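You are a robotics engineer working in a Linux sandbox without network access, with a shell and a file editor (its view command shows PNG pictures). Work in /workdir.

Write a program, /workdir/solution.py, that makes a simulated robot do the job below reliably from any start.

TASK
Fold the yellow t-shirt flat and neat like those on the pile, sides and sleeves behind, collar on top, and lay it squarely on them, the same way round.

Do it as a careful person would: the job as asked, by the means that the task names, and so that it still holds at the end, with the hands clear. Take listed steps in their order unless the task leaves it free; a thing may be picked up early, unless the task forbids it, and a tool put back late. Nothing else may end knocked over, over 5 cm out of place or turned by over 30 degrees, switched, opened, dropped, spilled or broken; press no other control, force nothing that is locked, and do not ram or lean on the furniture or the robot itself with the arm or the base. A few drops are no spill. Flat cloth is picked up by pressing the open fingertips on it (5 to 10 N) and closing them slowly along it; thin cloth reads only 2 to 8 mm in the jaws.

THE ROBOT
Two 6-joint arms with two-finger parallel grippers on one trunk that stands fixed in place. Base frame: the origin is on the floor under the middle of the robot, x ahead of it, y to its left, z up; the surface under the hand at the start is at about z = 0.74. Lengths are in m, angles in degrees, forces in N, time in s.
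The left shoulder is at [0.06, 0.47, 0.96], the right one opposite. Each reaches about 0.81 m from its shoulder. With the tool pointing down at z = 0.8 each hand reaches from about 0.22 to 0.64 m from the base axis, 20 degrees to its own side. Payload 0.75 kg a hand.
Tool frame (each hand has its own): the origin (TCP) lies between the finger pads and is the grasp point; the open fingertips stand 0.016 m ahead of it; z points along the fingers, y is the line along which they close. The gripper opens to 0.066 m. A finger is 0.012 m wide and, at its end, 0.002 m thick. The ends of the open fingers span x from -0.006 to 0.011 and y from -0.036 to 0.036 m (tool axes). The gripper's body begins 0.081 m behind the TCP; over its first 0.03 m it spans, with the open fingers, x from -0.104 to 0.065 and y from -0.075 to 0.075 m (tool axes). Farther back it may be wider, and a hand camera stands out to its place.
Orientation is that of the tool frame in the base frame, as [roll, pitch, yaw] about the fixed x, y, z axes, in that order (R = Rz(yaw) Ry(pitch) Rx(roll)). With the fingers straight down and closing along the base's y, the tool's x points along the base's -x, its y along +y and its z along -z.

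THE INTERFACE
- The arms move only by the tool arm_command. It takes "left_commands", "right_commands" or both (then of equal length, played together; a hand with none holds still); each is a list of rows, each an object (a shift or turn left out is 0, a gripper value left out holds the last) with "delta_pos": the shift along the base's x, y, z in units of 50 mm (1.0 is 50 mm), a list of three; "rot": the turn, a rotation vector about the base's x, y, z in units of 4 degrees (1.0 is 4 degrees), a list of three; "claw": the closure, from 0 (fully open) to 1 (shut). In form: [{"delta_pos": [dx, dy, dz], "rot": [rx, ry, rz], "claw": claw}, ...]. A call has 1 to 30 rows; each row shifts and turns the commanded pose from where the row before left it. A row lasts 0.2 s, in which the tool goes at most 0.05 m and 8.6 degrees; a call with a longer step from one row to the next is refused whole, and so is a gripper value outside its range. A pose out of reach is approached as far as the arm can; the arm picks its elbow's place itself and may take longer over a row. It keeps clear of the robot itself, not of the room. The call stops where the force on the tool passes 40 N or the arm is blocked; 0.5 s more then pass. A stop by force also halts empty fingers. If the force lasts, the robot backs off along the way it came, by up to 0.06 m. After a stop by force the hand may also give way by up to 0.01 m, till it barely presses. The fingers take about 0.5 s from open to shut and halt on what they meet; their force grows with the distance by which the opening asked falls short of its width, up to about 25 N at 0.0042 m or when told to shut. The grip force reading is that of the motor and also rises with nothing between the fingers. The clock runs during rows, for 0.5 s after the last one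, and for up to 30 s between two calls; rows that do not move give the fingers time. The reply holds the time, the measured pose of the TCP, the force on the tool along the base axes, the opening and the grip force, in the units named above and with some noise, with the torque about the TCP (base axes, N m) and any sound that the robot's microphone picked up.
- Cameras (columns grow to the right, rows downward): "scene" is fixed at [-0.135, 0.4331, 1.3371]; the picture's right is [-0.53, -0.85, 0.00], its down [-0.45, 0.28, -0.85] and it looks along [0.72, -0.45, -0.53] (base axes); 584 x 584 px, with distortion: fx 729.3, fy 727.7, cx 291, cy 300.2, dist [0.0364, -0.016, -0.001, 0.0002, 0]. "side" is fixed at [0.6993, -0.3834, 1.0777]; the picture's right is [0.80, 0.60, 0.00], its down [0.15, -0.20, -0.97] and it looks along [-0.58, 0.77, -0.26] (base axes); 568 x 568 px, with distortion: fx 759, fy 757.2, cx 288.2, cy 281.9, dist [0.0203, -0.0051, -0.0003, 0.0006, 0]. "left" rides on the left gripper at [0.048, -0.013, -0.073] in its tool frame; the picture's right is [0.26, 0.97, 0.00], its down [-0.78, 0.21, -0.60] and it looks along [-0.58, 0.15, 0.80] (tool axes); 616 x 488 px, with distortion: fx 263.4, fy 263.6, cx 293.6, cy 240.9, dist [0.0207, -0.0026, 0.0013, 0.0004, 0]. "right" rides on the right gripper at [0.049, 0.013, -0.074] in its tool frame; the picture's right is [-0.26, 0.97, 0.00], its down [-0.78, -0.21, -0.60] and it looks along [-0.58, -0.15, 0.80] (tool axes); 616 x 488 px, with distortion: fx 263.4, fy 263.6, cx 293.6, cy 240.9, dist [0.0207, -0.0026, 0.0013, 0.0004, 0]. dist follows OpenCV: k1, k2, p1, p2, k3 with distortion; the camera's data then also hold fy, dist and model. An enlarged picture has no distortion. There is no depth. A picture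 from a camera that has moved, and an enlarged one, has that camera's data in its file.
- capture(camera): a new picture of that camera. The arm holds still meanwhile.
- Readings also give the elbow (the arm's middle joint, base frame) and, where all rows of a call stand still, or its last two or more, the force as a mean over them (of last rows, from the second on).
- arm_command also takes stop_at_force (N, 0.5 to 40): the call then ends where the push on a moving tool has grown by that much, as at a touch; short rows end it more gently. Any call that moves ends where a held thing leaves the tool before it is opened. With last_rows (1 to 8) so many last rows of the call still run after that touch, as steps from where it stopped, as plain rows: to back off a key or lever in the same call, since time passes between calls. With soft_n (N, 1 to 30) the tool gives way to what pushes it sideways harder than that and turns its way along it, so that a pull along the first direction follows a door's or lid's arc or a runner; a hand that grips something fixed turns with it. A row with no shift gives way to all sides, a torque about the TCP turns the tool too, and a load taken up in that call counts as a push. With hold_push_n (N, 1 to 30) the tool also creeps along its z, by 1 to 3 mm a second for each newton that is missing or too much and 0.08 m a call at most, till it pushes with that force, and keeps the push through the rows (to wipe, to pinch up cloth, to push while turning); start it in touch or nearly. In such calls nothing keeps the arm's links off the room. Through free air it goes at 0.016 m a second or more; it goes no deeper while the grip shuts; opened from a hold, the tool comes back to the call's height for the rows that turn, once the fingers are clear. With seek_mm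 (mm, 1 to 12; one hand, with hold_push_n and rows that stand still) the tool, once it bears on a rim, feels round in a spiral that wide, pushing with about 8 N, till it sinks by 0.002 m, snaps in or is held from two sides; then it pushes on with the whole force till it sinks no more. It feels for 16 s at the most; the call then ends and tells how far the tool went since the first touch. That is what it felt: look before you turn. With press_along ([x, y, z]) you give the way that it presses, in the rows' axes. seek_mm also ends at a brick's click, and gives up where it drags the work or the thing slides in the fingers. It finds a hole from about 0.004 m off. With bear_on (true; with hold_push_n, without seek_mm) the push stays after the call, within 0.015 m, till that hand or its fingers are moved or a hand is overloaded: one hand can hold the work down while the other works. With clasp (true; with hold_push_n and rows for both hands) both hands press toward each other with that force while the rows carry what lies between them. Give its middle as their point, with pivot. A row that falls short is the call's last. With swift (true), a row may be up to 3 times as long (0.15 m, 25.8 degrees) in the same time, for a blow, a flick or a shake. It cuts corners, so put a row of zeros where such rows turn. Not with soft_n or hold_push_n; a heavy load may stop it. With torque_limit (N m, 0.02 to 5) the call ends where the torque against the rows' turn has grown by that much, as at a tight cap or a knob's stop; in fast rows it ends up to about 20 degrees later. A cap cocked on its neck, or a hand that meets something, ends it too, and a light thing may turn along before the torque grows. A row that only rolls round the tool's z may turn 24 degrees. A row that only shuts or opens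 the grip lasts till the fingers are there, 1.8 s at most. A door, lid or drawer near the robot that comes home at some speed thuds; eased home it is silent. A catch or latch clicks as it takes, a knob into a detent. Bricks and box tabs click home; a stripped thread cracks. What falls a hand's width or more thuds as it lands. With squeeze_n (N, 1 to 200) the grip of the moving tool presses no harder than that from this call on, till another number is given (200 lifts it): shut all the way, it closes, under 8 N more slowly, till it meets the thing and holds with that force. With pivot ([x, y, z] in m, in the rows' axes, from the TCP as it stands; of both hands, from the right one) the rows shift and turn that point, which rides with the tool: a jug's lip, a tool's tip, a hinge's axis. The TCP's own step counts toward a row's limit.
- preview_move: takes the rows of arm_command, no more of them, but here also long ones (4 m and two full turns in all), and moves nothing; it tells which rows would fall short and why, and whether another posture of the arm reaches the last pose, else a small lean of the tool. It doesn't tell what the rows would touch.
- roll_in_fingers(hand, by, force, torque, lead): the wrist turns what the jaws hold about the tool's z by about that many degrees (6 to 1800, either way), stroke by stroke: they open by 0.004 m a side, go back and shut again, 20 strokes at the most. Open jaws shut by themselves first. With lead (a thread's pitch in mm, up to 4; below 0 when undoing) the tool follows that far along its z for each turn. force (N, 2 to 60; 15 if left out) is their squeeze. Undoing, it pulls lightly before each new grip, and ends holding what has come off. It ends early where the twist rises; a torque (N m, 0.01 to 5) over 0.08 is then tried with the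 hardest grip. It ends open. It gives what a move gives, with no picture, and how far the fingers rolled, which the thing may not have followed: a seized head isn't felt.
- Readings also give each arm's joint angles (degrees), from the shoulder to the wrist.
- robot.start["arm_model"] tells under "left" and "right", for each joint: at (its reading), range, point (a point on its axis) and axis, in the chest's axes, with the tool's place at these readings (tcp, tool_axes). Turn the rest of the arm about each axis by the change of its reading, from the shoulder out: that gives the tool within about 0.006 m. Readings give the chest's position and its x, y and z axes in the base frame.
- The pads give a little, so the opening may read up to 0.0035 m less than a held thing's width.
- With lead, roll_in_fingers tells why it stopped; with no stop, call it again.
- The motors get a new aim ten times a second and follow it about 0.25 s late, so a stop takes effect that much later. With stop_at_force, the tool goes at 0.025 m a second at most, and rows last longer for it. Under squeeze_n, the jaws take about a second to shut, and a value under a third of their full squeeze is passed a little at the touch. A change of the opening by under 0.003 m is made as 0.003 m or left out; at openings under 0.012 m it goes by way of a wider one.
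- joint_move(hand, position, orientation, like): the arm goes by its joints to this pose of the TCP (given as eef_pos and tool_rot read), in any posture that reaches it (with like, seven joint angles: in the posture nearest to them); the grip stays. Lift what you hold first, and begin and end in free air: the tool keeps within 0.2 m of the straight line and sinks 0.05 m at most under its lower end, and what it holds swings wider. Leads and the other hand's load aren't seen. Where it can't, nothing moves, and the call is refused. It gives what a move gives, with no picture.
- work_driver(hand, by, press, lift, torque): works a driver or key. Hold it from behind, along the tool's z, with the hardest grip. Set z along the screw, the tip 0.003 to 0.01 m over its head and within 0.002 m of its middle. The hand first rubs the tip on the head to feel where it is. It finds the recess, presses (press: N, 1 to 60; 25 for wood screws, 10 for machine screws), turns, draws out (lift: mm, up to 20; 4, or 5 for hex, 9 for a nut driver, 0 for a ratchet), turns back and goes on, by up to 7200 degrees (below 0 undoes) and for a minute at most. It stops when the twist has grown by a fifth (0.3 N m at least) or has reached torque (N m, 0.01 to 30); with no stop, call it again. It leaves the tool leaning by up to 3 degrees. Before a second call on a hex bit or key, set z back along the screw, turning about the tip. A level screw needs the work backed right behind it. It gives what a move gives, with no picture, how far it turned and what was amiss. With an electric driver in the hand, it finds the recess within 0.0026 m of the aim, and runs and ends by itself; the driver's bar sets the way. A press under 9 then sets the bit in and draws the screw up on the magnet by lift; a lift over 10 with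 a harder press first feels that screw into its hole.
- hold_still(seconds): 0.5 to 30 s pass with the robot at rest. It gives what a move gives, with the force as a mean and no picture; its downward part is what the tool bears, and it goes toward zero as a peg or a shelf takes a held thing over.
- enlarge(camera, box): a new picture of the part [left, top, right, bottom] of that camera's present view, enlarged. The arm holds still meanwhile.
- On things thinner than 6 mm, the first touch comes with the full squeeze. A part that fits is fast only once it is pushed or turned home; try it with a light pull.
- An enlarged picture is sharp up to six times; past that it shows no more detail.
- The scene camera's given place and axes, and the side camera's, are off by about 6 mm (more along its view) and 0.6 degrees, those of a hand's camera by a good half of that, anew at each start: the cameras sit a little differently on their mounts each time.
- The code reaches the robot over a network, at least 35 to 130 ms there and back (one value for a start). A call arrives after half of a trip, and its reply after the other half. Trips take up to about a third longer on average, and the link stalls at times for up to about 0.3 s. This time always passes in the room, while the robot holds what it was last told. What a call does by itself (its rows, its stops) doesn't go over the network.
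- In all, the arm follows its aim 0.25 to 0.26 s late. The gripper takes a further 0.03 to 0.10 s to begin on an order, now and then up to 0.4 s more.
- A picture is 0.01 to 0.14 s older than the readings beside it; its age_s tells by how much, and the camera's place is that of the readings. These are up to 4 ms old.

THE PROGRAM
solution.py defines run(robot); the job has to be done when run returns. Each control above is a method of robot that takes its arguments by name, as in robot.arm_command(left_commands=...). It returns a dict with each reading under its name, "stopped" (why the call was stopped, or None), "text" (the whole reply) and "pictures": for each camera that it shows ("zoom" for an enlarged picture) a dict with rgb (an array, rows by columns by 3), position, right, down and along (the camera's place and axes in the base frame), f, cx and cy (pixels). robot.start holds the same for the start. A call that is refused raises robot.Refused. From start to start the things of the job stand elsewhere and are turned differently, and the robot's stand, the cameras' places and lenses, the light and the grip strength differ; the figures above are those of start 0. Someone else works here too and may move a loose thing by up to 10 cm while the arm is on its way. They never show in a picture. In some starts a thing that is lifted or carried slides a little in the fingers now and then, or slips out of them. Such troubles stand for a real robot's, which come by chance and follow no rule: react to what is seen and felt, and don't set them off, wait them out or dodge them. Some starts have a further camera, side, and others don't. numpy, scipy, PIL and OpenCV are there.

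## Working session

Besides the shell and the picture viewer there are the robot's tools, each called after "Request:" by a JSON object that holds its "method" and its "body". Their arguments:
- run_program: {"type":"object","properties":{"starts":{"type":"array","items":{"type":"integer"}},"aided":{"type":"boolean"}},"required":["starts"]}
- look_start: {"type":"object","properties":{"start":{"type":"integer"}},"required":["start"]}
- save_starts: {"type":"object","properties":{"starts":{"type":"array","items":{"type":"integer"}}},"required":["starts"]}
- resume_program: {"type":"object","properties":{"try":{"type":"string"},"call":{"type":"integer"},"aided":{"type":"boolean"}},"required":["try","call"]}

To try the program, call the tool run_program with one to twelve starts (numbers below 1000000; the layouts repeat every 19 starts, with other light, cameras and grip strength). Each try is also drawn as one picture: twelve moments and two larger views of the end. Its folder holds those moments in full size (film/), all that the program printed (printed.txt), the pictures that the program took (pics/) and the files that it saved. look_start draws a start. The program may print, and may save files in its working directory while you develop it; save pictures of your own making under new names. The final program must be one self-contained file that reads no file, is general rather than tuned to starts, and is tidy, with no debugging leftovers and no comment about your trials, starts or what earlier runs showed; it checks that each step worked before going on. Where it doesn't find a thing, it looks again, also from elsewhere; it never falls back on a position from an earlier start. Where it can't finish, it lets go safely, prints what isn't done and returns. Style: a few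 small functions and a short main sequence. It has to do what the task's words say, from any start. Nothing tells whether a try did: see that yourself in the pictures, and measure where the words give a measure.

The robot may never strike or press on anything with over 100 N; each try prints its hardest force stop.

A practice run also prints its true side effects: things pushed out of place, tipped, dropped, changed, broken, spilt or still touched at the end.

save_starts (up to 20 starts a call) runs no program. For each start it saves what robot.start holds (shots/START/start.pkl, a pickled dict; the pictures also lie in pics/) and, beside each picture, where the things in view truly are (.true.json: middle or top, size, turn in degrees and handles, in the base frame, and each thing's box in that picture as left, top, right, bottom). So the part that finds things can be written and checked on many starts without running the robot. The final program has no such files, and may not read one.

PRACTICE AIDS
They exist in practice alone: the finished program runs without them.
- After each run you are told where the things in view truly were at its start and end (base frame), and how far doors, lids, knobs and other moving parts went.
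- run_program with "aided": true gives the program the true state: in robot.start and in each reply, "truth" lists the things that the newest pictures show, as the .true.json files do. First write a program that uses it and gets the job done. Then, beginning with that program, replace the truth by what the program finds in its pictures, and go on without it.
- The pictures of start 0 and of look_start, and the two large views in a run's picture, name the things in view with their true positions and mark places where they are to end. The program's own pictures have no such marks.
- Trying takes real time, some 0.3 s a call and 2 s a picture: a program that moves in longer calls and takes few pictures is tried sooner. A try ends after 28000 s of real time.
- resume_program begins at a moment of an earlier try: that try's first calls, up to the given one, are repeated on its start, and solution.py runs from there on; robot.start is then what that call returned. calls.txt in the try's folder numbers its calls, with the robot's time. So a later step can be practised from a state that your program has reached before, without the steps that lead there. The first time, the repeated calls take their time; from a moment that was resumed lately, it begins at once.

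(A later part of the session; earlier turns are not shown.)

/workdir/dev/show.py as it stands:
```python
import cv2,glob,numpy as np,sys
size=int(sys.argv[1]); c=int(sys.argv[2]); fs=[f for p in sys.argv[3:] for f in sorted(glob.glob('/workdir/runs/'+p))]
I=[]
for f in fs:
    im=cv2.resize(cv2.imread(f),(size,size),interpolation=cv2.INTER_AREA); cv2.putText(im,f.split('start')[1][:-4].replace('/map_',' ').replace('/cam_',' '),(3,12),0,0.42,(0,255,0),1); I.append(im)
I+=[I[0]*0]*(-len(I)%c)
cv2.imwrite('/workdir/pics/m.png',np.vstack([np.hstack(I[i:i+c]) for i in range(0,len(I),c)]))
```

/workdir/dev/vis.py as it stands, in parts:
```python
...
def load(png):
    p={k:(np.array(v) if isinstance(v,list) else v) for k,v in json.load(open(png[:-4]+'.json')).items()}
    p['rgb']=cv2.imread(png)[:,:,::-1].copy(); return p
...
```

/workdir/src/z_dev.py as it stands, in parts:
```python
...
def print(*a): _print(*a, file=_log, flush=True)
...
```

View /workdir/pics/m.png

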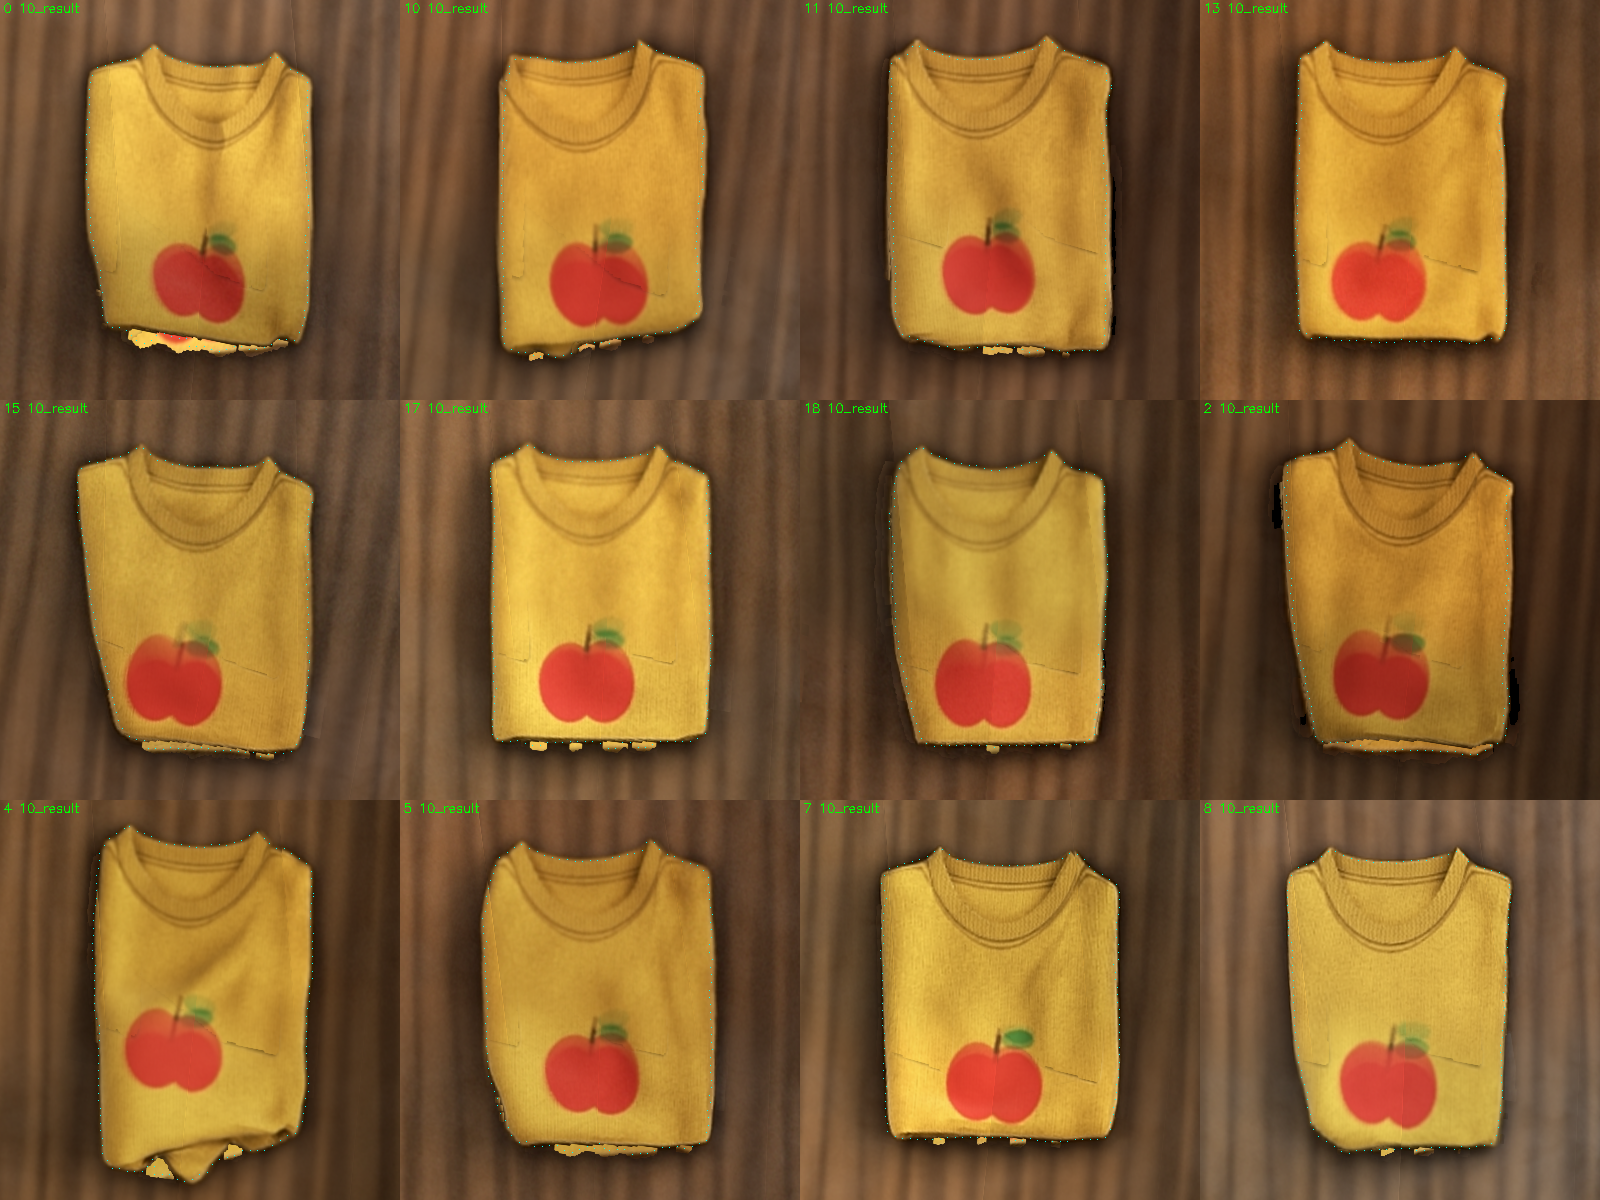

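```bash
cd /workdir; python dev/show.py 330 6 '027*/map*04_half*' '027*/map*06_half*'; cp pics/m.png pics/m1.png; python dev/show.py 400 5 '027*/cam_side_99*' '027_start1[037]/cam_scene_99*' '027_start[48]/cam_scene_99*'
```

```text
(no output)
```

View /workdir/pics/m1.png

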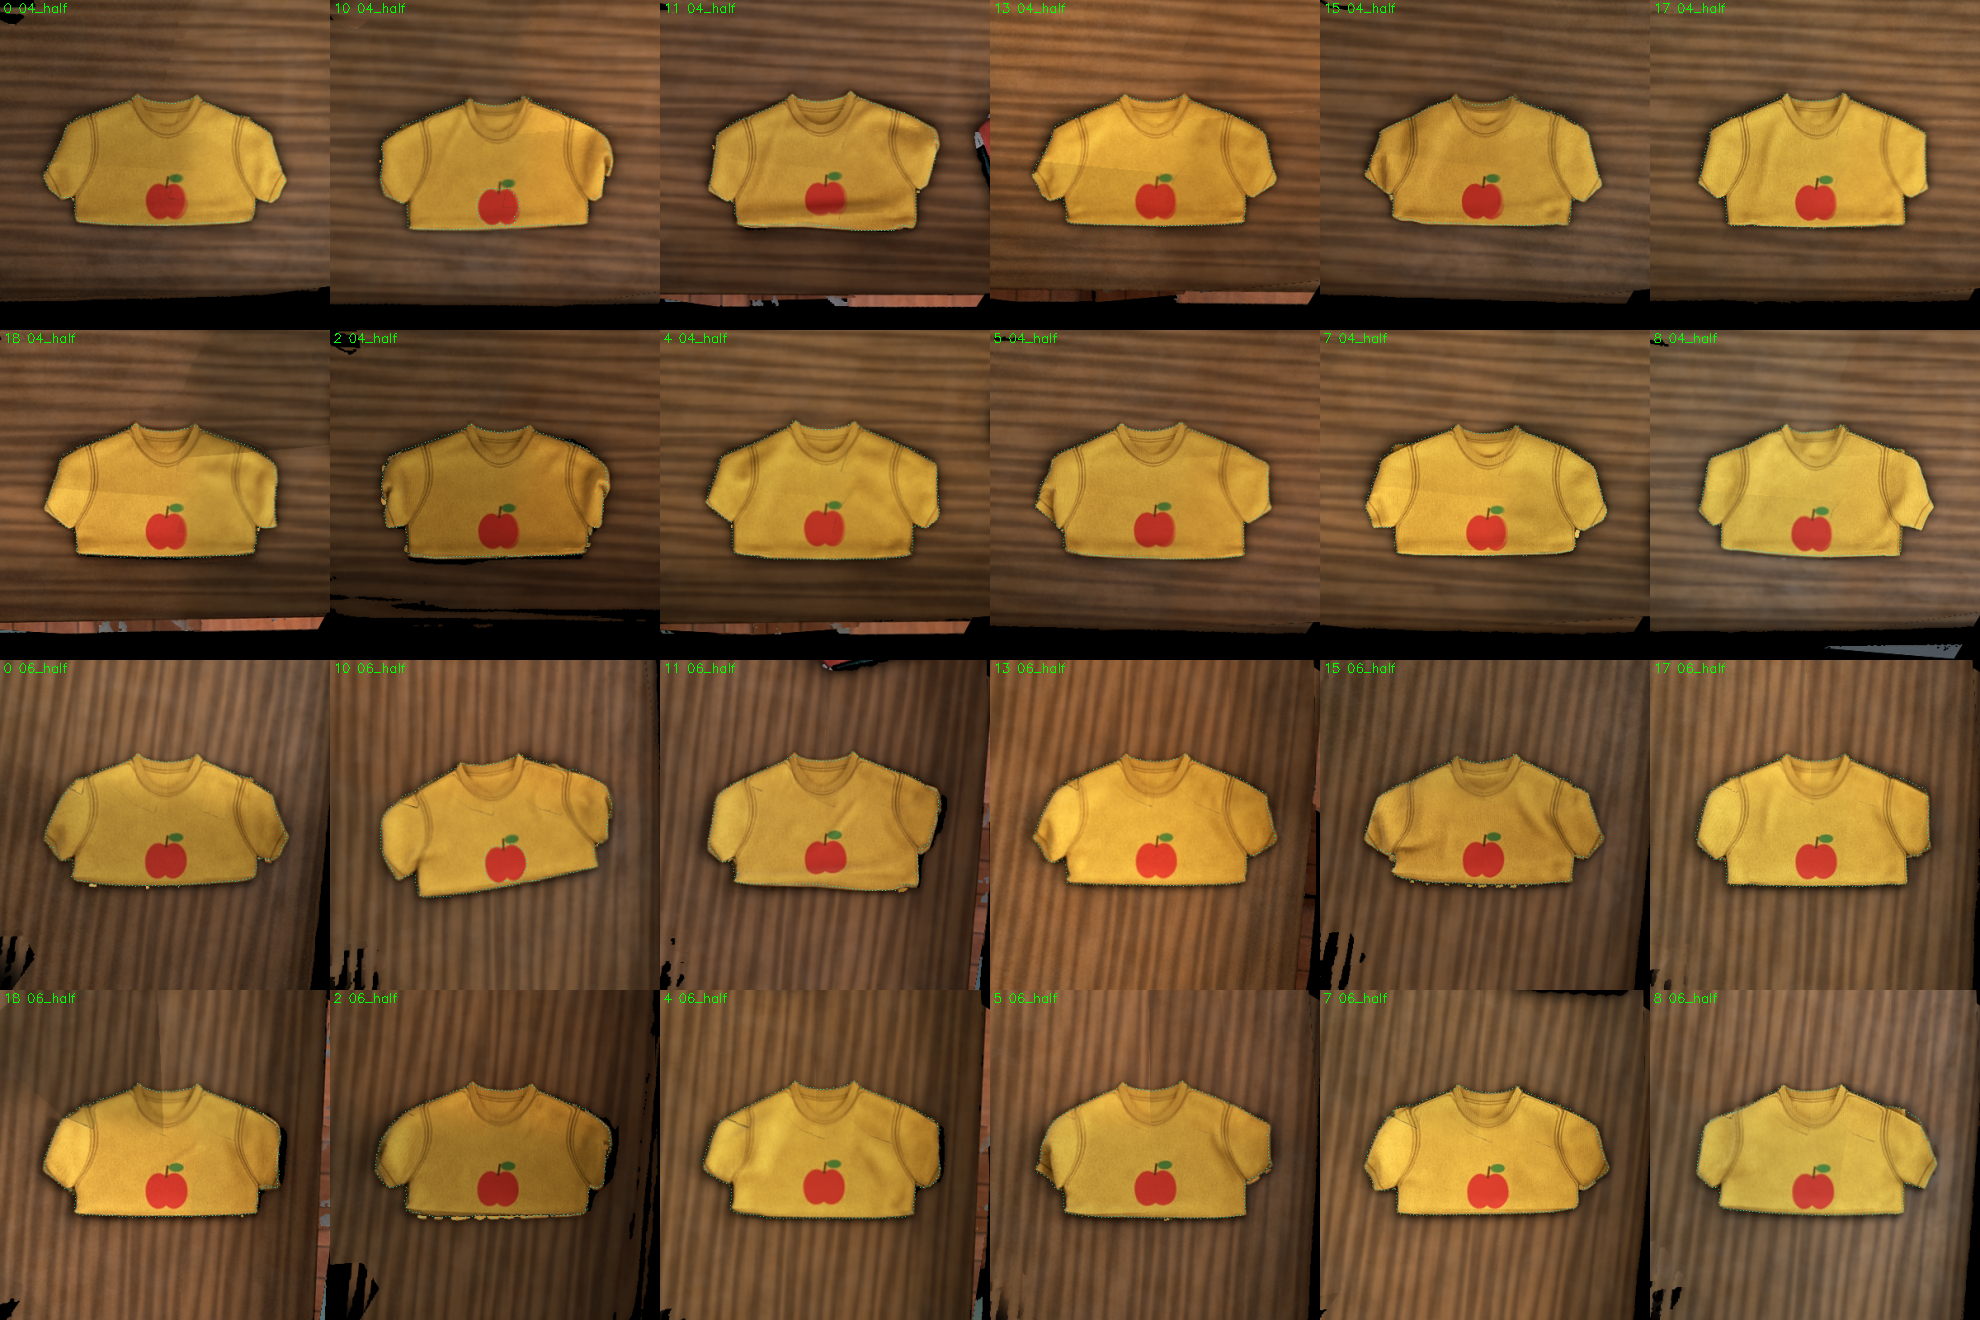

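View /workdir/pics/m.png

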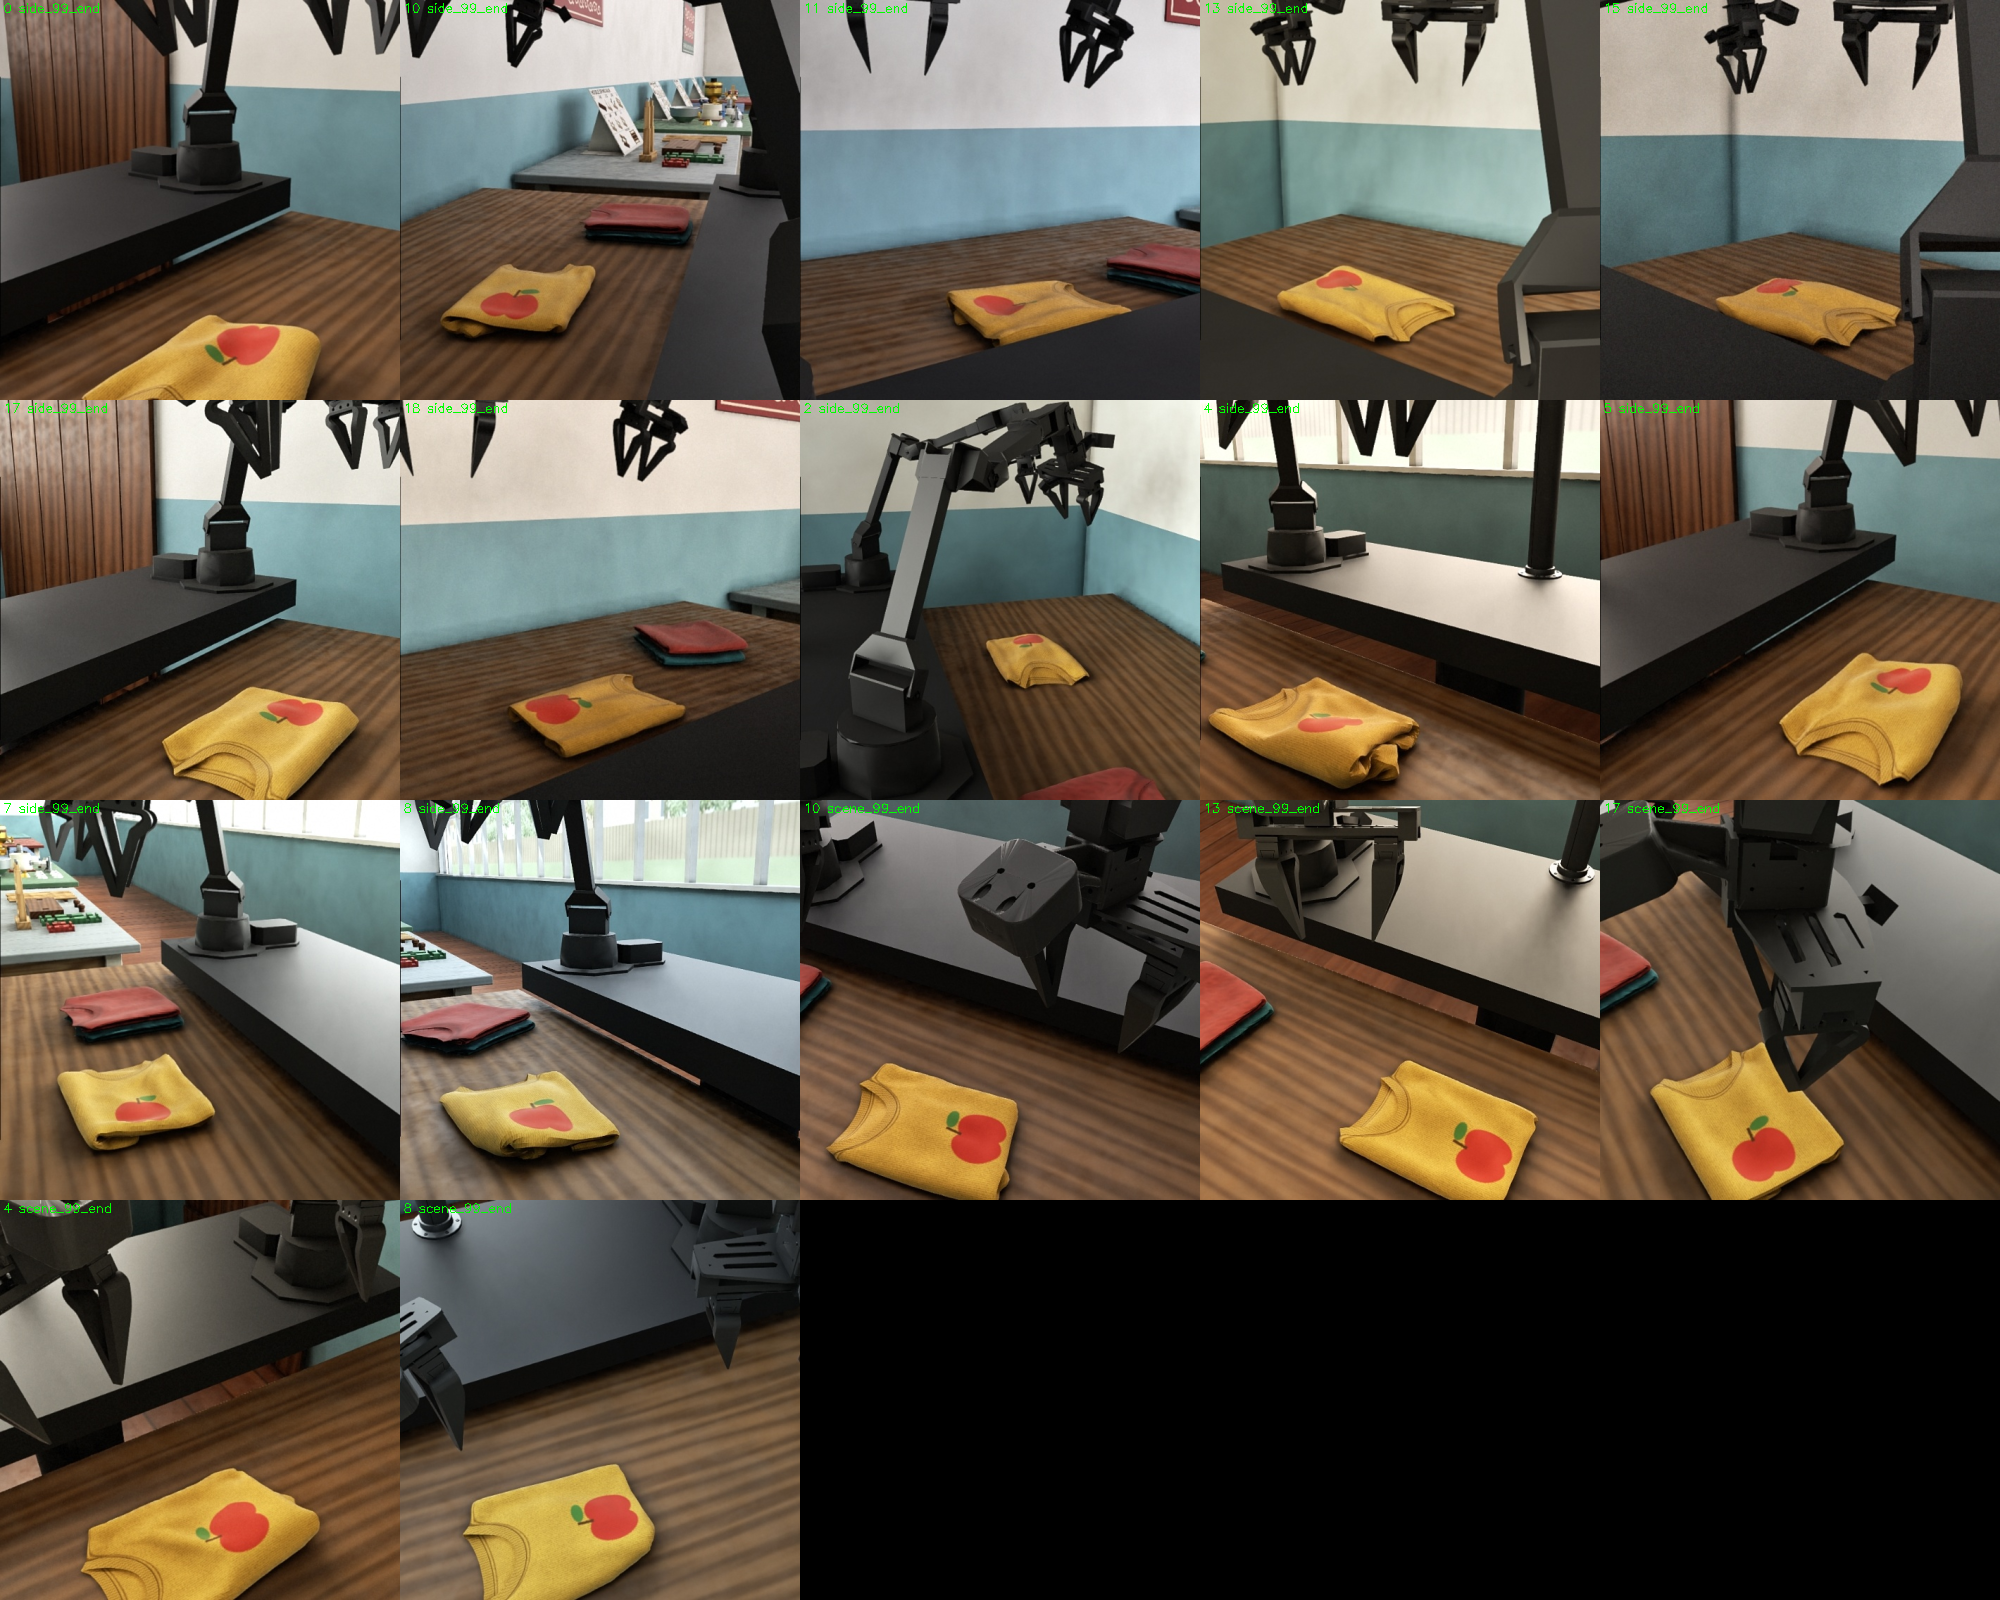

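```bash
cd /workdir; for s in 2 10 7 8 11 4 5 17; do echo == $s; grep -E '^#.*(pile:|push|slid|parcel:)|PILE|NOTE st|TRUE' runs/026_start$s/log.txt | awk '/parcel:/{p=1} p' | sed 's/TRUE.*top/top/' | cut -c1-330 | head -16; done
```

```text
== 2
#132 t157 parcel: shirt=(0.413 0.020 -2.4) length=0.2094 width=0.2198
   top 0.778
#139 t163 pile: shirt=(0.337 -0.560 8.0) length=0.2098 width=0.1749
   PILE [([0.335, -0.563], 6.0), ([0.335, -0.556], 4.0)]
#139 t163 push: axis=[0.0,1.0] far=0.3471 slant=-0.1482 turn=-5.0053 spot=[-0.0156,-0.0945] goal=(0.355 -0.210 3.0)
   NOTE stops so far: 1, the hardest at 40 N
   NOTE stopped in row 24 (right hand): the force on the tool passed its limit at 40 N (the readings are from after the stop); the commanded pose is now the measured one
== 10
#130 t159 parcel: shirt=(0.412 0.014 -0.2) length=0.2263 width=0.2072
   top 0.784
#140 t175 pile: shirt=(0.330 -0.407 3.8) length=0.2081 width=0.1754
   PILE [([0.33, -0.399], 4.0), ([0.331, -0.394], 1.0)]
#140 t175 push: axis=[0.0,1.0] far=0.1949 slant=-0.188 turn=-0.8321 spot=[-0.0182,-0.0945] goal=(0.355 -0.210 3.0)
   NOTE stops so far: 1, the hardest at 40 N
   NOTE stopped in row 13 (right hand): the force on the tool passed its limit at 40 N (the readings are from after the stop); the commanded pose is now the measured one
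== 7
#128 t155 parcel: shirt=(0.409 0.033 -3.1) length=0.216 width=0.2173
   top 0.783
#138 t171 pile: shirt=(0.353 -0.322 4.5) length=0.2071 width=0.1732
   PILE [([0.358, -0.32], 5.0), ([0.358, -0.315], 2.0)]
#138 t171 push: axis=[0.0,1.0] far=0.1258 slant=-0.0809 turn=-1.4756 spot=[-0.009,-0.0945] goal=(0.355 -0.196 3.0)
#144 t181 slid: z=[0.7442] f=[[2.3,2.8,0.3]]
#151 t188 pile: shirt=(0.341 -0.204 5.7) length=0.2068 width=0.1728
   PILE [([0.344, -0.204], 6.0), ([0.344, -0.203], 5.0)]
#160 t193 parcel: shirt=(0.420 0.051 10.4) length=0.2156 width=0.2063
   top 0.806
   top 1.034
#175 t211 above pile: widths=[0.0024,0.0] miss=[[0.0013,0.0011,-0.0065],[-0.0005,0.0004,0.0]]
   top 1.002
   top 0.841
#181 t216 on pile: widths=[0.0022,0.0] miss=[[0.0031,0.0009,-0.0003],[0.001,0.0005,0.0047]]
   top 0.826
== 8
#116 t134 parcel: shirt=(0.418 0.016 -0.3) length=0.2334 width=0.2007
   top 0.777
#126 t150 pile: shirt=(0.385 -0.383 32.5) length=0.2089 width=0.1764
   PILE [([0.384, -0.378], 32.0), ([0.379, -0.379], 29.0)]
#126 t150 push: axis=[0.0,1.0] far=0.1801 slant=-0.1427 turn=-29.4998 spot=[-0.0318,-0.0945] goal=(0.355 -0.206 3.0)
#135 t164 slid: z=[0.749] f=[[2.1,5.8,-0.5]]
#142 t170 pile: shirt=(0.360 -0.220 4.3) length=0.2079 width=0.1749
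   PILE [([0.357, -0.216], 3.0), ([0.356, -0.216], 3.0)]
#151 t175 parcel: shirt=(0.433 0.016 7.4) length=0.2354 width=0.2041
   top 0.778
   top 1.028
#165 t191 above pile: widths=[0.0024,0.0] miss=[[0.0001,-0.0001,-0.0053],[-0.0,-0.0,-0.0016]]
   top 0.995
   top 0.831
#171 t195 on pile: widths=[0.0022,0.0] miss=[[0.0054,-0.0007,0.0039],[0.0014,0.0002,0.0028]]
   top 0.818
== 11
#126 t149 parcel: shirt=(0.385 0.031 -2.6) length=0.2042 width=0.1979
   top 0.793
#133 t155 pile: shirt=(0.424 -0.304 17.3) length=0.2103 width=0.178
   PILE [([0.43, -0.306], 18.0), ([0.428, -0.3], 15.0)]
#133 t155 push: axis=[0.0,1.0] far=0.1261 slant=0.35 turn=-14.3274 spot=[0.0204,-0.0945] goal=(0.359 -0.188 3.0)
#138 t164 slid: z=[0.7487] f=[[4.4,3.4,-1.6]]
== 4
#129 t147 parcel: shirt=(0.403 0.014 -1.5) length=0.209 width=0.2422
   top 0.781
#139 t163 pile: shirt=(0.503 -0.345 27.4) length=0.2049 width=0.1726
   PILE [([0.516, -0.344], 27.0), ([0.512, -0.345], 24.0)]
#139 t163 push: axis=[0.0,1.0] far=0.1531 slant=0.5 turn=-24.4272 spot=[0.0294,-0.0945] goal=(0.390 -0.218 3.0)
#147 t175 slid: z=[0.7441] f=[[2.9,3.4,-1.6]]
#154 t181 pile: shirt=(0.421 -0.233 2.8) length=0.2071 width=0.1728
   PILE [([0.431, -0.232], 2.0), ([0.434, -0.232], 2.0)]
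#154 t181 push: axis=[-1.0,-0.0] far=0.066 slant=-0.1534 turn=0.1783 spot=[0.1145,-0.0173] goal=(0.355 -0.227 3.0)
#160 t189 slid: z=[0.7429] f=[[-15.3,-6.6,12.5]]
#167 t195 pile: shirt=(0.350 -0.240 6.8) length=0.2076 width=0.1738
   PILE [([0.359, -0.238], 6.0), ([0.365, -0.234], 6.0)]
#176 t199 parcel: shirt=(0.408 0.016 1.0) length=0.2086 width=0.2422
   top 0.783
   top 1.035
#191 t216 above pile: widths=[0.002,0.0] miss=[[-0.0006,-0.002,-0.0078],[0.0001,0.0003,-0.0013]]
== 5
#130 t162 parcel: shirt=(0.401 0.024 -0.3) length=0.2111 width=0.2308
   top 0.779
#137 t169 pile: shirt=(0.515 -0.500 9.3) length=0.2069 width=0.1737
   PILE [([0.525, -0.506], 9.0), ([0.524, -0.498], 6.0)]
#137 t169 push: axis=[0.0,1.0] far=0.3049 slant=0.35 turn=-6.3401 spot=[0.0308,-0.0945] goal=(0.376 -0.209 3.0)
#145 t183 slid: z=[0.7448] f=[[2.7,3.8,-1.0]]
#152 t190 pile: shirt=(0.386 -0.210 6.7) length=0.2093 width=0.1746
   PILE [([0.395, -0.215], 7.0), ([0.402, -0.213], 6.0)]
#152 t190 push: axis=[-1.0,-0.0] far=0.0314 slant=-0.0666 turn=-3.7257 spot=[0.1145,-0.0209] goal=(0.355 -0.211 3.0)
#159 t199 slid: z=[0.7422] f=[[-11.5,-4.0,2.8]]
#166 t205 pile: shirt=(0.348 -0.217 5.9) length=0.2099 width=0.1745
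   PILE [([0.356, -0.222], 6.0), ([0.361, -0.221], 5.0)]
#175 t210 parcel: shirt=(0.401 0.025 -0.5) length=0.2112 width=0.2309
   top 0.779
   top 1.036
#189 t227 above pile: widths=[0.0,0.0042] miss=[[0.001,-0.0004,-0.0046],[-0.0022,0.0005,-0.0023]]
== 17
#132 t157 parcel: shirt=(0.398 0.021 3.5) length=0.2094 width=0.1904
   top 0.783
#142 t173 pile: shirt=(0.496 -0.393 14.8) length=0.2072 width=0.1743
   PILE [([0.502, -0.394], 14.0), ([0.501, -0.385], 11.0)]
#142 t173 push: axis=[0.0,1.0] far=0.2179 slant=0.35 turn=-11.8217 spot=[0.027,-0.0945] goal=(0.387 -0.189 3.0)
#147 t183 slid: z=[0.7466] f=[[2.6,5.2,0.8]]
#154 t190 pile: shirt=(0.421 -0.204 3.2) length=0.2074 width=0.1736
   PILE [([0.424, -0.204], 2.0), ([0.427, -0.205], 2.0)]
#154 t190 push: axis=[-1.0,-0.0] far=0.0657 slant=-0.21 turn=-0.1633 spot=[0.1145,-0.0243] goal=(0.355 -0.194 3.0)
#161 t199 slid: z=[0.7438] f=[[-9.0,-5.6,6.1]]
#168 t205 pile: shirt=(0.367 -0.210 5.0) length=0.2091 width=0.1738
   PILE [([0.37, -0.209], 4.0), ([0.375, -0.207], 4.0)]
#177 t210 parcel: shirt=(0.406 0.028 9.9) length=0.2093 width=0.1877
   top 0.784
   top 1.036
#192 t228 above pile: widths=[0.0034,0.0] miss=[[-0.0003,-0.0032,-0.0043],[-0.0003,0.001,-0.0047]]
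```

```bash
cd /workdir; ls runs/026_start2 runs/026_start2/film; tail -5 runs/026_start2/calls.txt | cut -c1-300; for s in 13 15 18; do grep -E 'NOTE st' runs/026_start$s/log.txt | cut -c1-300;  tail -3 runs/026_start$s/calls.txt | cut -c1-200; done
```

```text
runs/026_start2:
calls.txt
cam_scene_15_hem_up.jpg
cam_scene_16_hem_over.jpg
cam_side_15_hem_up.jpg
cam_side_16_hem_over.jpg
film
film.png
log.txt
map_01_open.png
map_03_open.png
map_07_one_side.png
map_10_strip.png
map_11_strip.png
map_13_strip.png
map_17_parcel.png
map_18_pile.png
pics
printed.txt
solution.py

runs/026_start2/film:
00_0s.png
01_13s.png
02_32s.png
03_51s.png
04_65s.png
05_78s.png
06_96s.png
07_108s.png
08_126s.png
09_140s.png
10_156s.png
11_175s.png
141 166.7 s capture
142 167.7 s arm_command
143 168.4 s arm_command
144 169.8 s arm_command
145 175.1 s arm_command
   NOTE stops so far: 1, the hardest at 40 N
   NOTE stopped in row 2 (right hand): the force on the tool passed its limit at 40 N (the readings are from after the stop); the commanded pose is now the measured one
107 130.0 s capture
108 130.0 s capture
109 131.4 s arm_command
   NOTE stops so far: 1, the hardest at 40 N
   NOTE stopped in row 2 (left hand): the force on the tool passed its limit at 40 N (the readings are from after the stop); the commanded pose is now the measured one
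96 112.4 s capture
97 112.5 s capture
98 113.8 s arm_command
   NOTE stops so far: 1, the hardest at 40 N
   NOTE stopped in row 1 (left hand): the force on the tool passed its limit at 40 N (the readings are from after the stop); the commanded pose is now the measured one
105 130.4 s capture
106 131.4 s arm_command
107 132.6 s arm_command
```

```bash
cd /workdir; cat > dev/half.py <<'E'
import re,sys,glob,json,numpy as np
for d in sorted(glob.glob('/workdir/runs/'+sys.argv[1]+'_*'),key=lambda p:int(p.split('start')[1])):
    L=open(d+'/log.txt').read().split('\n'); out=[]
    for i,l in enumerate(L):
        m=re.search(r'half: shirt=\((\S+) (\S+) (\S+)\) fold=(\S+)',l)
        if m and 'TRUE' in L[i+1]:
            o=np.array([float(m[1]),float(m[2])]); a=np.radians(float(m[3])); A=np.array([[np.cos(a),np.sin(a)],[-np.sin(a),np.cos(a)]])
            t=re.search(r'TRUE (\S+) gap \S+ sl (\S+) neck (\S+) top (\S+)',L[i+1]); f=lambda p:np.round((np.array(json.loads(p))[...,:2]-o)@A.T*1000).astype(int).tolist()
            out.append('%s %s fold %s hem %s sl %s neck %s top %s'%(o,m[3],m[4],f(t[1]),f(t[2]),f(t[3]),t[4]))
    print(d.split('start')[1],L[0].replace("'",''));[print('    ',o) for o in out]
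E
python dev/half.py 027; python dev/show.py 400 5 '027*/cam_side_*hang1*' '027_start[27]/cam_scene*hang1*' '027_start1[07]/cam_scene*hang1*'
```

```text
0 V {bite: 0.06, force: 10, span: 0.147, path: 1, ush: 0.405, z: 0}
     [0.1   0.091] -1.7 fold 0.214 hem [[398, 164], [403, -158]] sl [[319, -180], [317, 174]] neck [432, -4] top 0.768
     [0.443 0.409] -84.6 fold 0.212 hem [[397, 162], [404, -163]] sl [[322, -184], [310, 170]] neck [433, -7] top 0.765
2 V {bite: 0.045, force: 6, span: 0.147, path: 0, ush: 0.395, z: 0}
     [0.103 0.072] 0.4 fold 0.2076 hem [[389, 178], [405, -150]] sl [[317, -188], [333, 197]] neck [436, -7] top 0.772
     [0.445 0.406] -85.3 fold 0.207 hem [[392, 178], [405, -151]] sl [[315, -190], [324, 204]] neck [437, -7] top 0.771
4 V {bite: 0.045, force: 6, span: 0.12, path: 2, ush: 0.405, z: 0}
     [0.1   0.079] -0.2 fold 0.2005 hem [[354, 132], [384, -138]] sl [[352, -171], [338, 173]] neck [444, 4] top 0.763
     [0.449 0.4  ] -86.9 fold 0.2016 hem [[337, 138], [374, -136]] sl [[344, -169], [317, 177]] neck [432, 6] top 0.763
5 V {bite: 0.06, force: 6, span: 0.147, path: 2, ush: 0.405, z: 1}
     [0.099 0.081] 0.9 fold 0.205 hem [[392, 156], [378, -171]] sl [[358, -186], [319, 175]] neck [440, 1] top 0.772
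     [0.453 0.403] -87.8 fold 0.2042 hem [[390, 164], [378, -165]] sl [[361, -180], [311, 181]] neck [439, 8] top 0.77
7 V {bite: 0.06, force: 6, span: 0.147, path: 0, ush: 0.395, z: 0}
     [0.103 0.079] 1.0 fold 0.2113 hem [[405, 171], [398, -146]] sl [[325, -181], [327, 178]] neck [432, -2] top 0.767
     [0.441 0.408] -84.8 fold 0.2147 hem [[402, 171], [403, -142]] sl [[333, -180], [318, 179]] neck [434, -1] top 0.763
8 V {bite: 0.045, force: 10, span: 0.12, path: 0, ush: 0.395, z: 0}
     [0.103 0.083] -0.1 fold 0.2117 hem [[363, 133], [397, -164]] sl [[323, -180], [344, 160]] neck [433, 3] top 0.769
     [0.449 0.413] -85.4 fold 0.2144 hem [[359, 128], [401, -174]] sl [[326, -194], [335, 156]] neck [434, -5] top 0.766
10 V {bite: 0.045, force: 10, span: 0.147, path: 2, ush: 0.405, z: 1}
     [0.108 0.084] 0.2 fold 0.212 hem [[397, 170], [391, -138]] sl [[320, -209], [339, 177]] neck [434, -8] top 0.772
     [0.479 0.41 ] -90.7 fold 0.212 hem [[374, 179], [413, -124]] sl [[355, -204], [311, 175]] neck [439, 7] top 0.772
11 V {bite: 0.06, force: 10, span: 0.147, path: 0, ush: 0.395, z: 1}
     [0.106 0.081] -0.1 fold 0.209 hem [[395, 151], [354, -152]] sl [[345, -190], [327, 163]] neck [437, 6] top 0.769
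     [0.445 0.409] -85.6 fold 0.2108 hem [[399, 152], [354, -150]] sl [[344, -188], [325, 166]] neck [440, 7] top 0.77
13 V {bite: 0.045, force: 6, span: 0.147, path: 1, ush: 0.395, z: 1}
     [0.098 0.077] 0.5 fold 0.2108 hem [[402, 164], [393, -164]] sl [[335, -181], [320, 179]] neck [437, 1] top 0.768
     [0.441 0.407] -84.8 fold 0.2116 hem [[400, 166], [391, -163]] sl [[337, -178], [312, 181]] neck [436, 2] top 0.765
15 V {bite: 0.06, force: 6, span: 0.12, path: 1, ush: 0.395, z: 1}
     [0.099 0.06 ] 2.0 fold 0.2161 hem [[355, 114], [400, -148]] sl [[327, -167], [335, 172]] neck [435, 1] top 0.768
     [0.443 0.403] -84.1 fold 0.2164 hem [[351, 115], [394, -153]] sl [[328, -165], [323, 174]] neck [435, 0] top 0.764
17 V {bite: 0.06, force: 10, span: 0.12, path: 2, ush: 0.405, z: 1}
     [0.101 0.081] 0.3 fold 0.2081 hem [[405, 159], [383, -166]] sl [[347, -165], [334, 168]] neck [437, 2] top 0.765
     [0.455 0.407] -87.5 fold 0.209 hem [[403, 161], [386, -167]] sl [[348, -170], [325, 172]] neck [434, 1] top 0.762
18 V {bite: 0.045, force: 10, span: 0.147, path: 1, ush: 0.405, z: 0}
     [0.1   0.082] -0.6 fold 0.2067 hem [[402, 164], [393, -160]] sl [[327, -176], [324, 182]] neck [434, 4] top 0.768
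     [0.457 0.405] -87.1 fold 0.2084 hem [[400, 160], [393, -167]] sl [[325, -184], [317, 178]] neck [430, -3] top 0.768
```

```bash
cd /workdir; cp pics/m.png pics/m1.png; python dev/show.py 400 5 '027_start[78]/cam_side_*2*' '027_start10/cam_side_*2*' '027_start[48]/cam_scene*2*'  '027_start13/cam_side*2*' '027_start4/cam_side*2*' '027_start4/cam_side*hang1*'
```

```text
(no output)
```

View /workdir/pics/m.png

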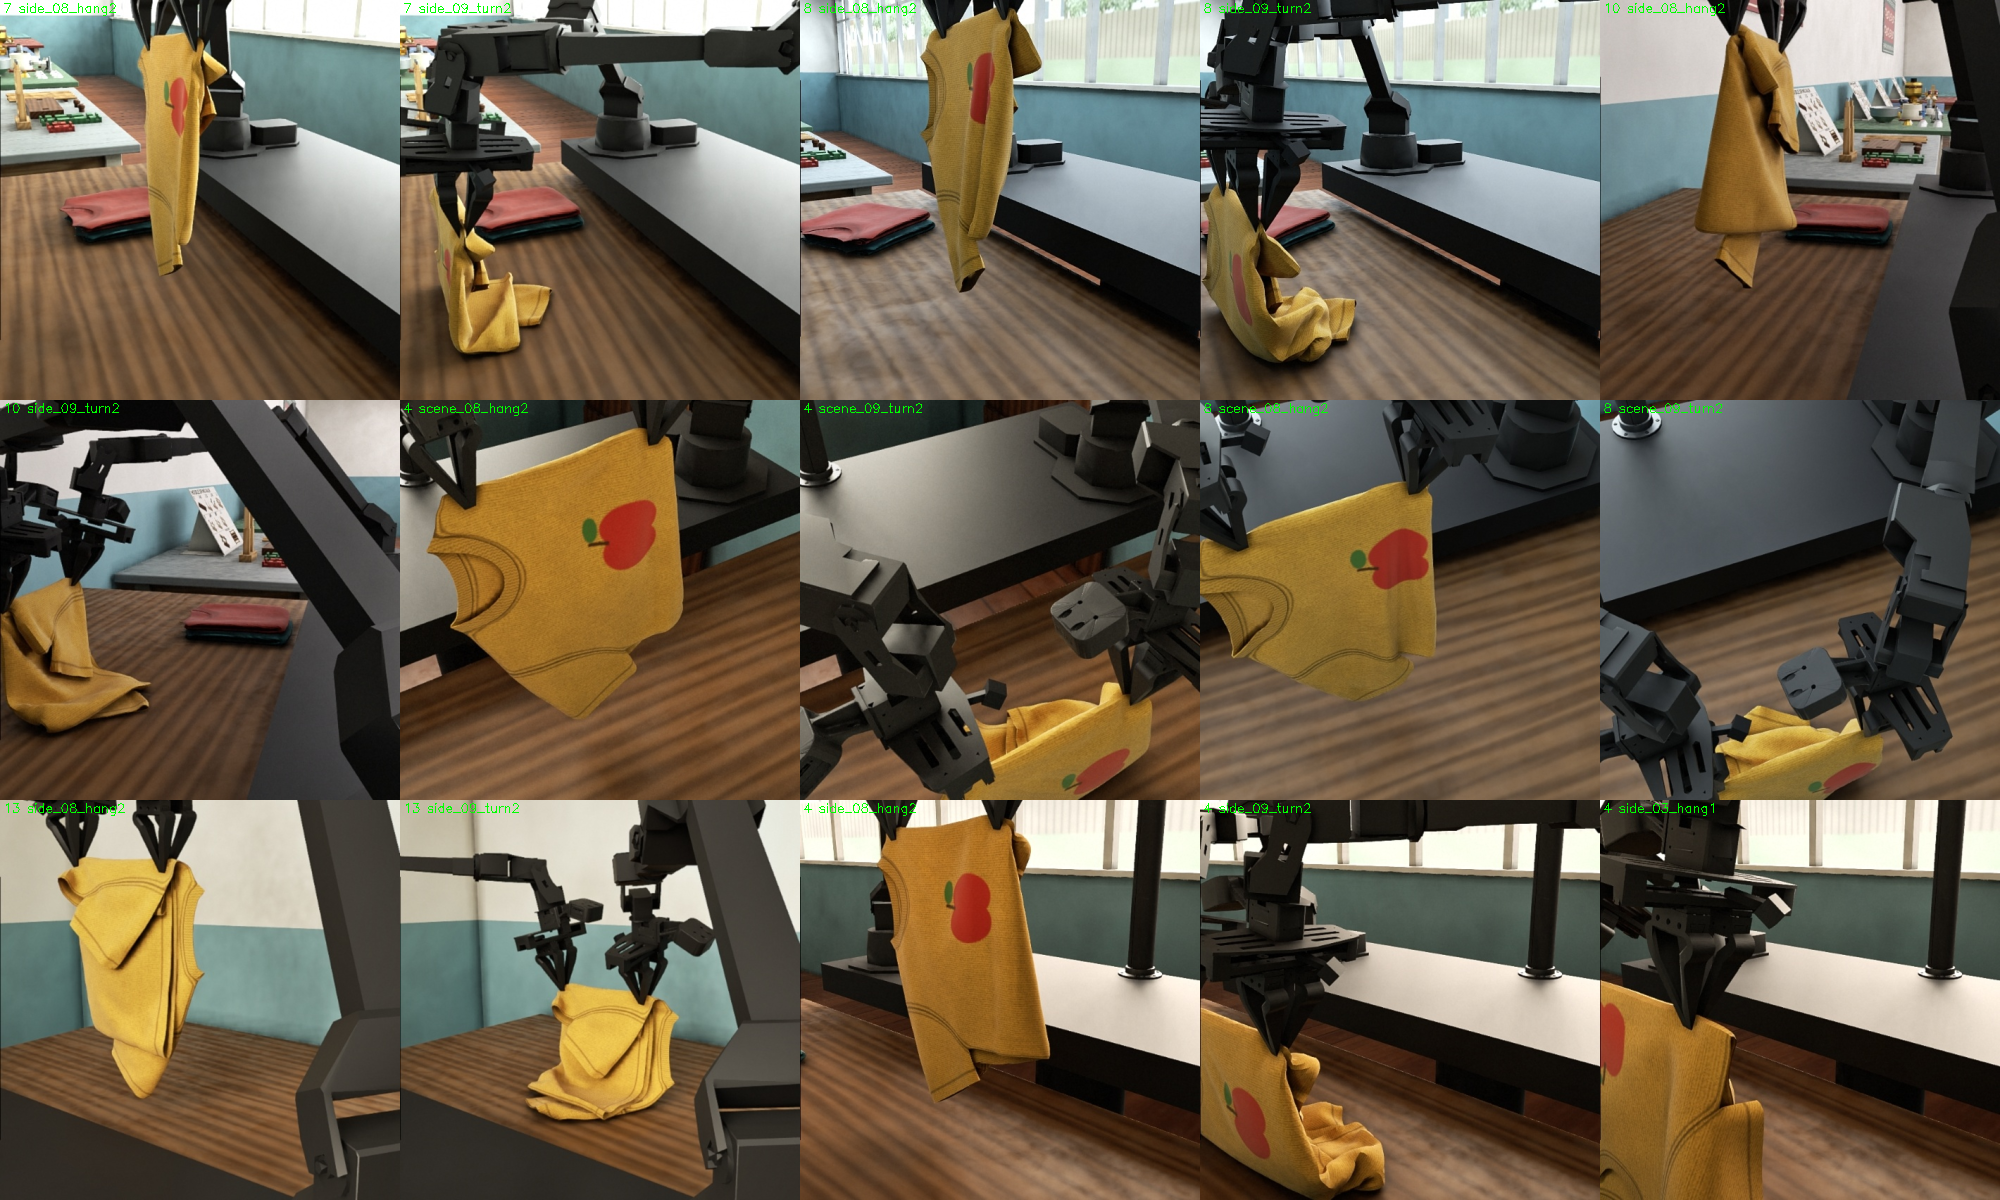

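```bash
cd /workdir; python - <<'E'
import json,glob
H={}
for n in range(39):
    T={t['name']:t for f in glob.glob(f'shots/{n}/pics/*.true.json') for t in json.load(open(f))['things']}
    r=T.get('folded red t-shirt'); 
    if r: H.setdefault(n%19,[]).append((r['centre'][:2],r['yaw']+90 if 'yaw' in r else r))
for k in range(19): print(k,H.get(k))
print(r)
E
python -c "
import cv2
im=cv2.imread('/workdir/runs/027_start13/cam_side_08_hang2.jpg');a=cv2.resize(im[0:160,40:300],None,fx=3,fy=3)
im=cv2.imread('/workdir/runs/027_start11/cam_side_99_end.jpg');b=cv2.resize(im[0:160,60:480],None,fx=3,fy=3)
import numpy as np;cv2.imwrite('/workdir/pics/m.png',np.hstack([a,b]))"
```

```text
0 [([0.517, -0.366], -2.0), ([0.517, -0.366], -2.0)]
1 [([0.488, -0.464], -5.0), ([0.488, -0.464], -5.0)]
2 [([0.335, -0.563], 6.0), ([0.334, -0.563], 6.0)]
3 [([0.419, -0.474], -18.0)]
4 None
5 [([0.525, -0.506], 9.0)]
6 [([0.459, -0.489], -18.0)]
7 [([0.358, -0.32], 5.0), ([0.358, -0.321], 5.0)]
8 [([0.384, -0.378], 32.0), ([0.384, -0.378], 32.0)]
9 [([0.435, -0.484], 6.0), ([0.435, -0.484], 6.0)]
10 [([0.33, -0.399], 4.0), ([0.33, -0.399], 4.0)]
11 [([0.43, -0.306], 18.0), ([0.43, -0.306], 18.0)]
12 [([0.433, -0.473], 24.0), ([0.433, -0.473], 24.0)]
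13 [([0.425, -0.459], -9.0), ([0.425, -0.459], -9.0)]
14 [([0.423, -0.443], -24.0), ([0.423, -0.443], -24.0)]
15 [([0.5, -0.512], -7.0), ([0.5, -0.512], -7.0)]
16 [([0.445, -0.492], 11.0), ([0.446, -0.491], 11.0)]
17 [([0.502, -0.394], 14.0), ([0.502, -0.394], 14.0)]
18 [([0.563, -0.354], -24.0)]
{'name': 'folded red t-shirt', 'centre': [0.517, -0.366, 0.771], 'size': [0.189, 0.229, 0.021], 'yaw': -92.0, 'tilt': 0, 'foot_top_z': [0.761, 0.782]}
```

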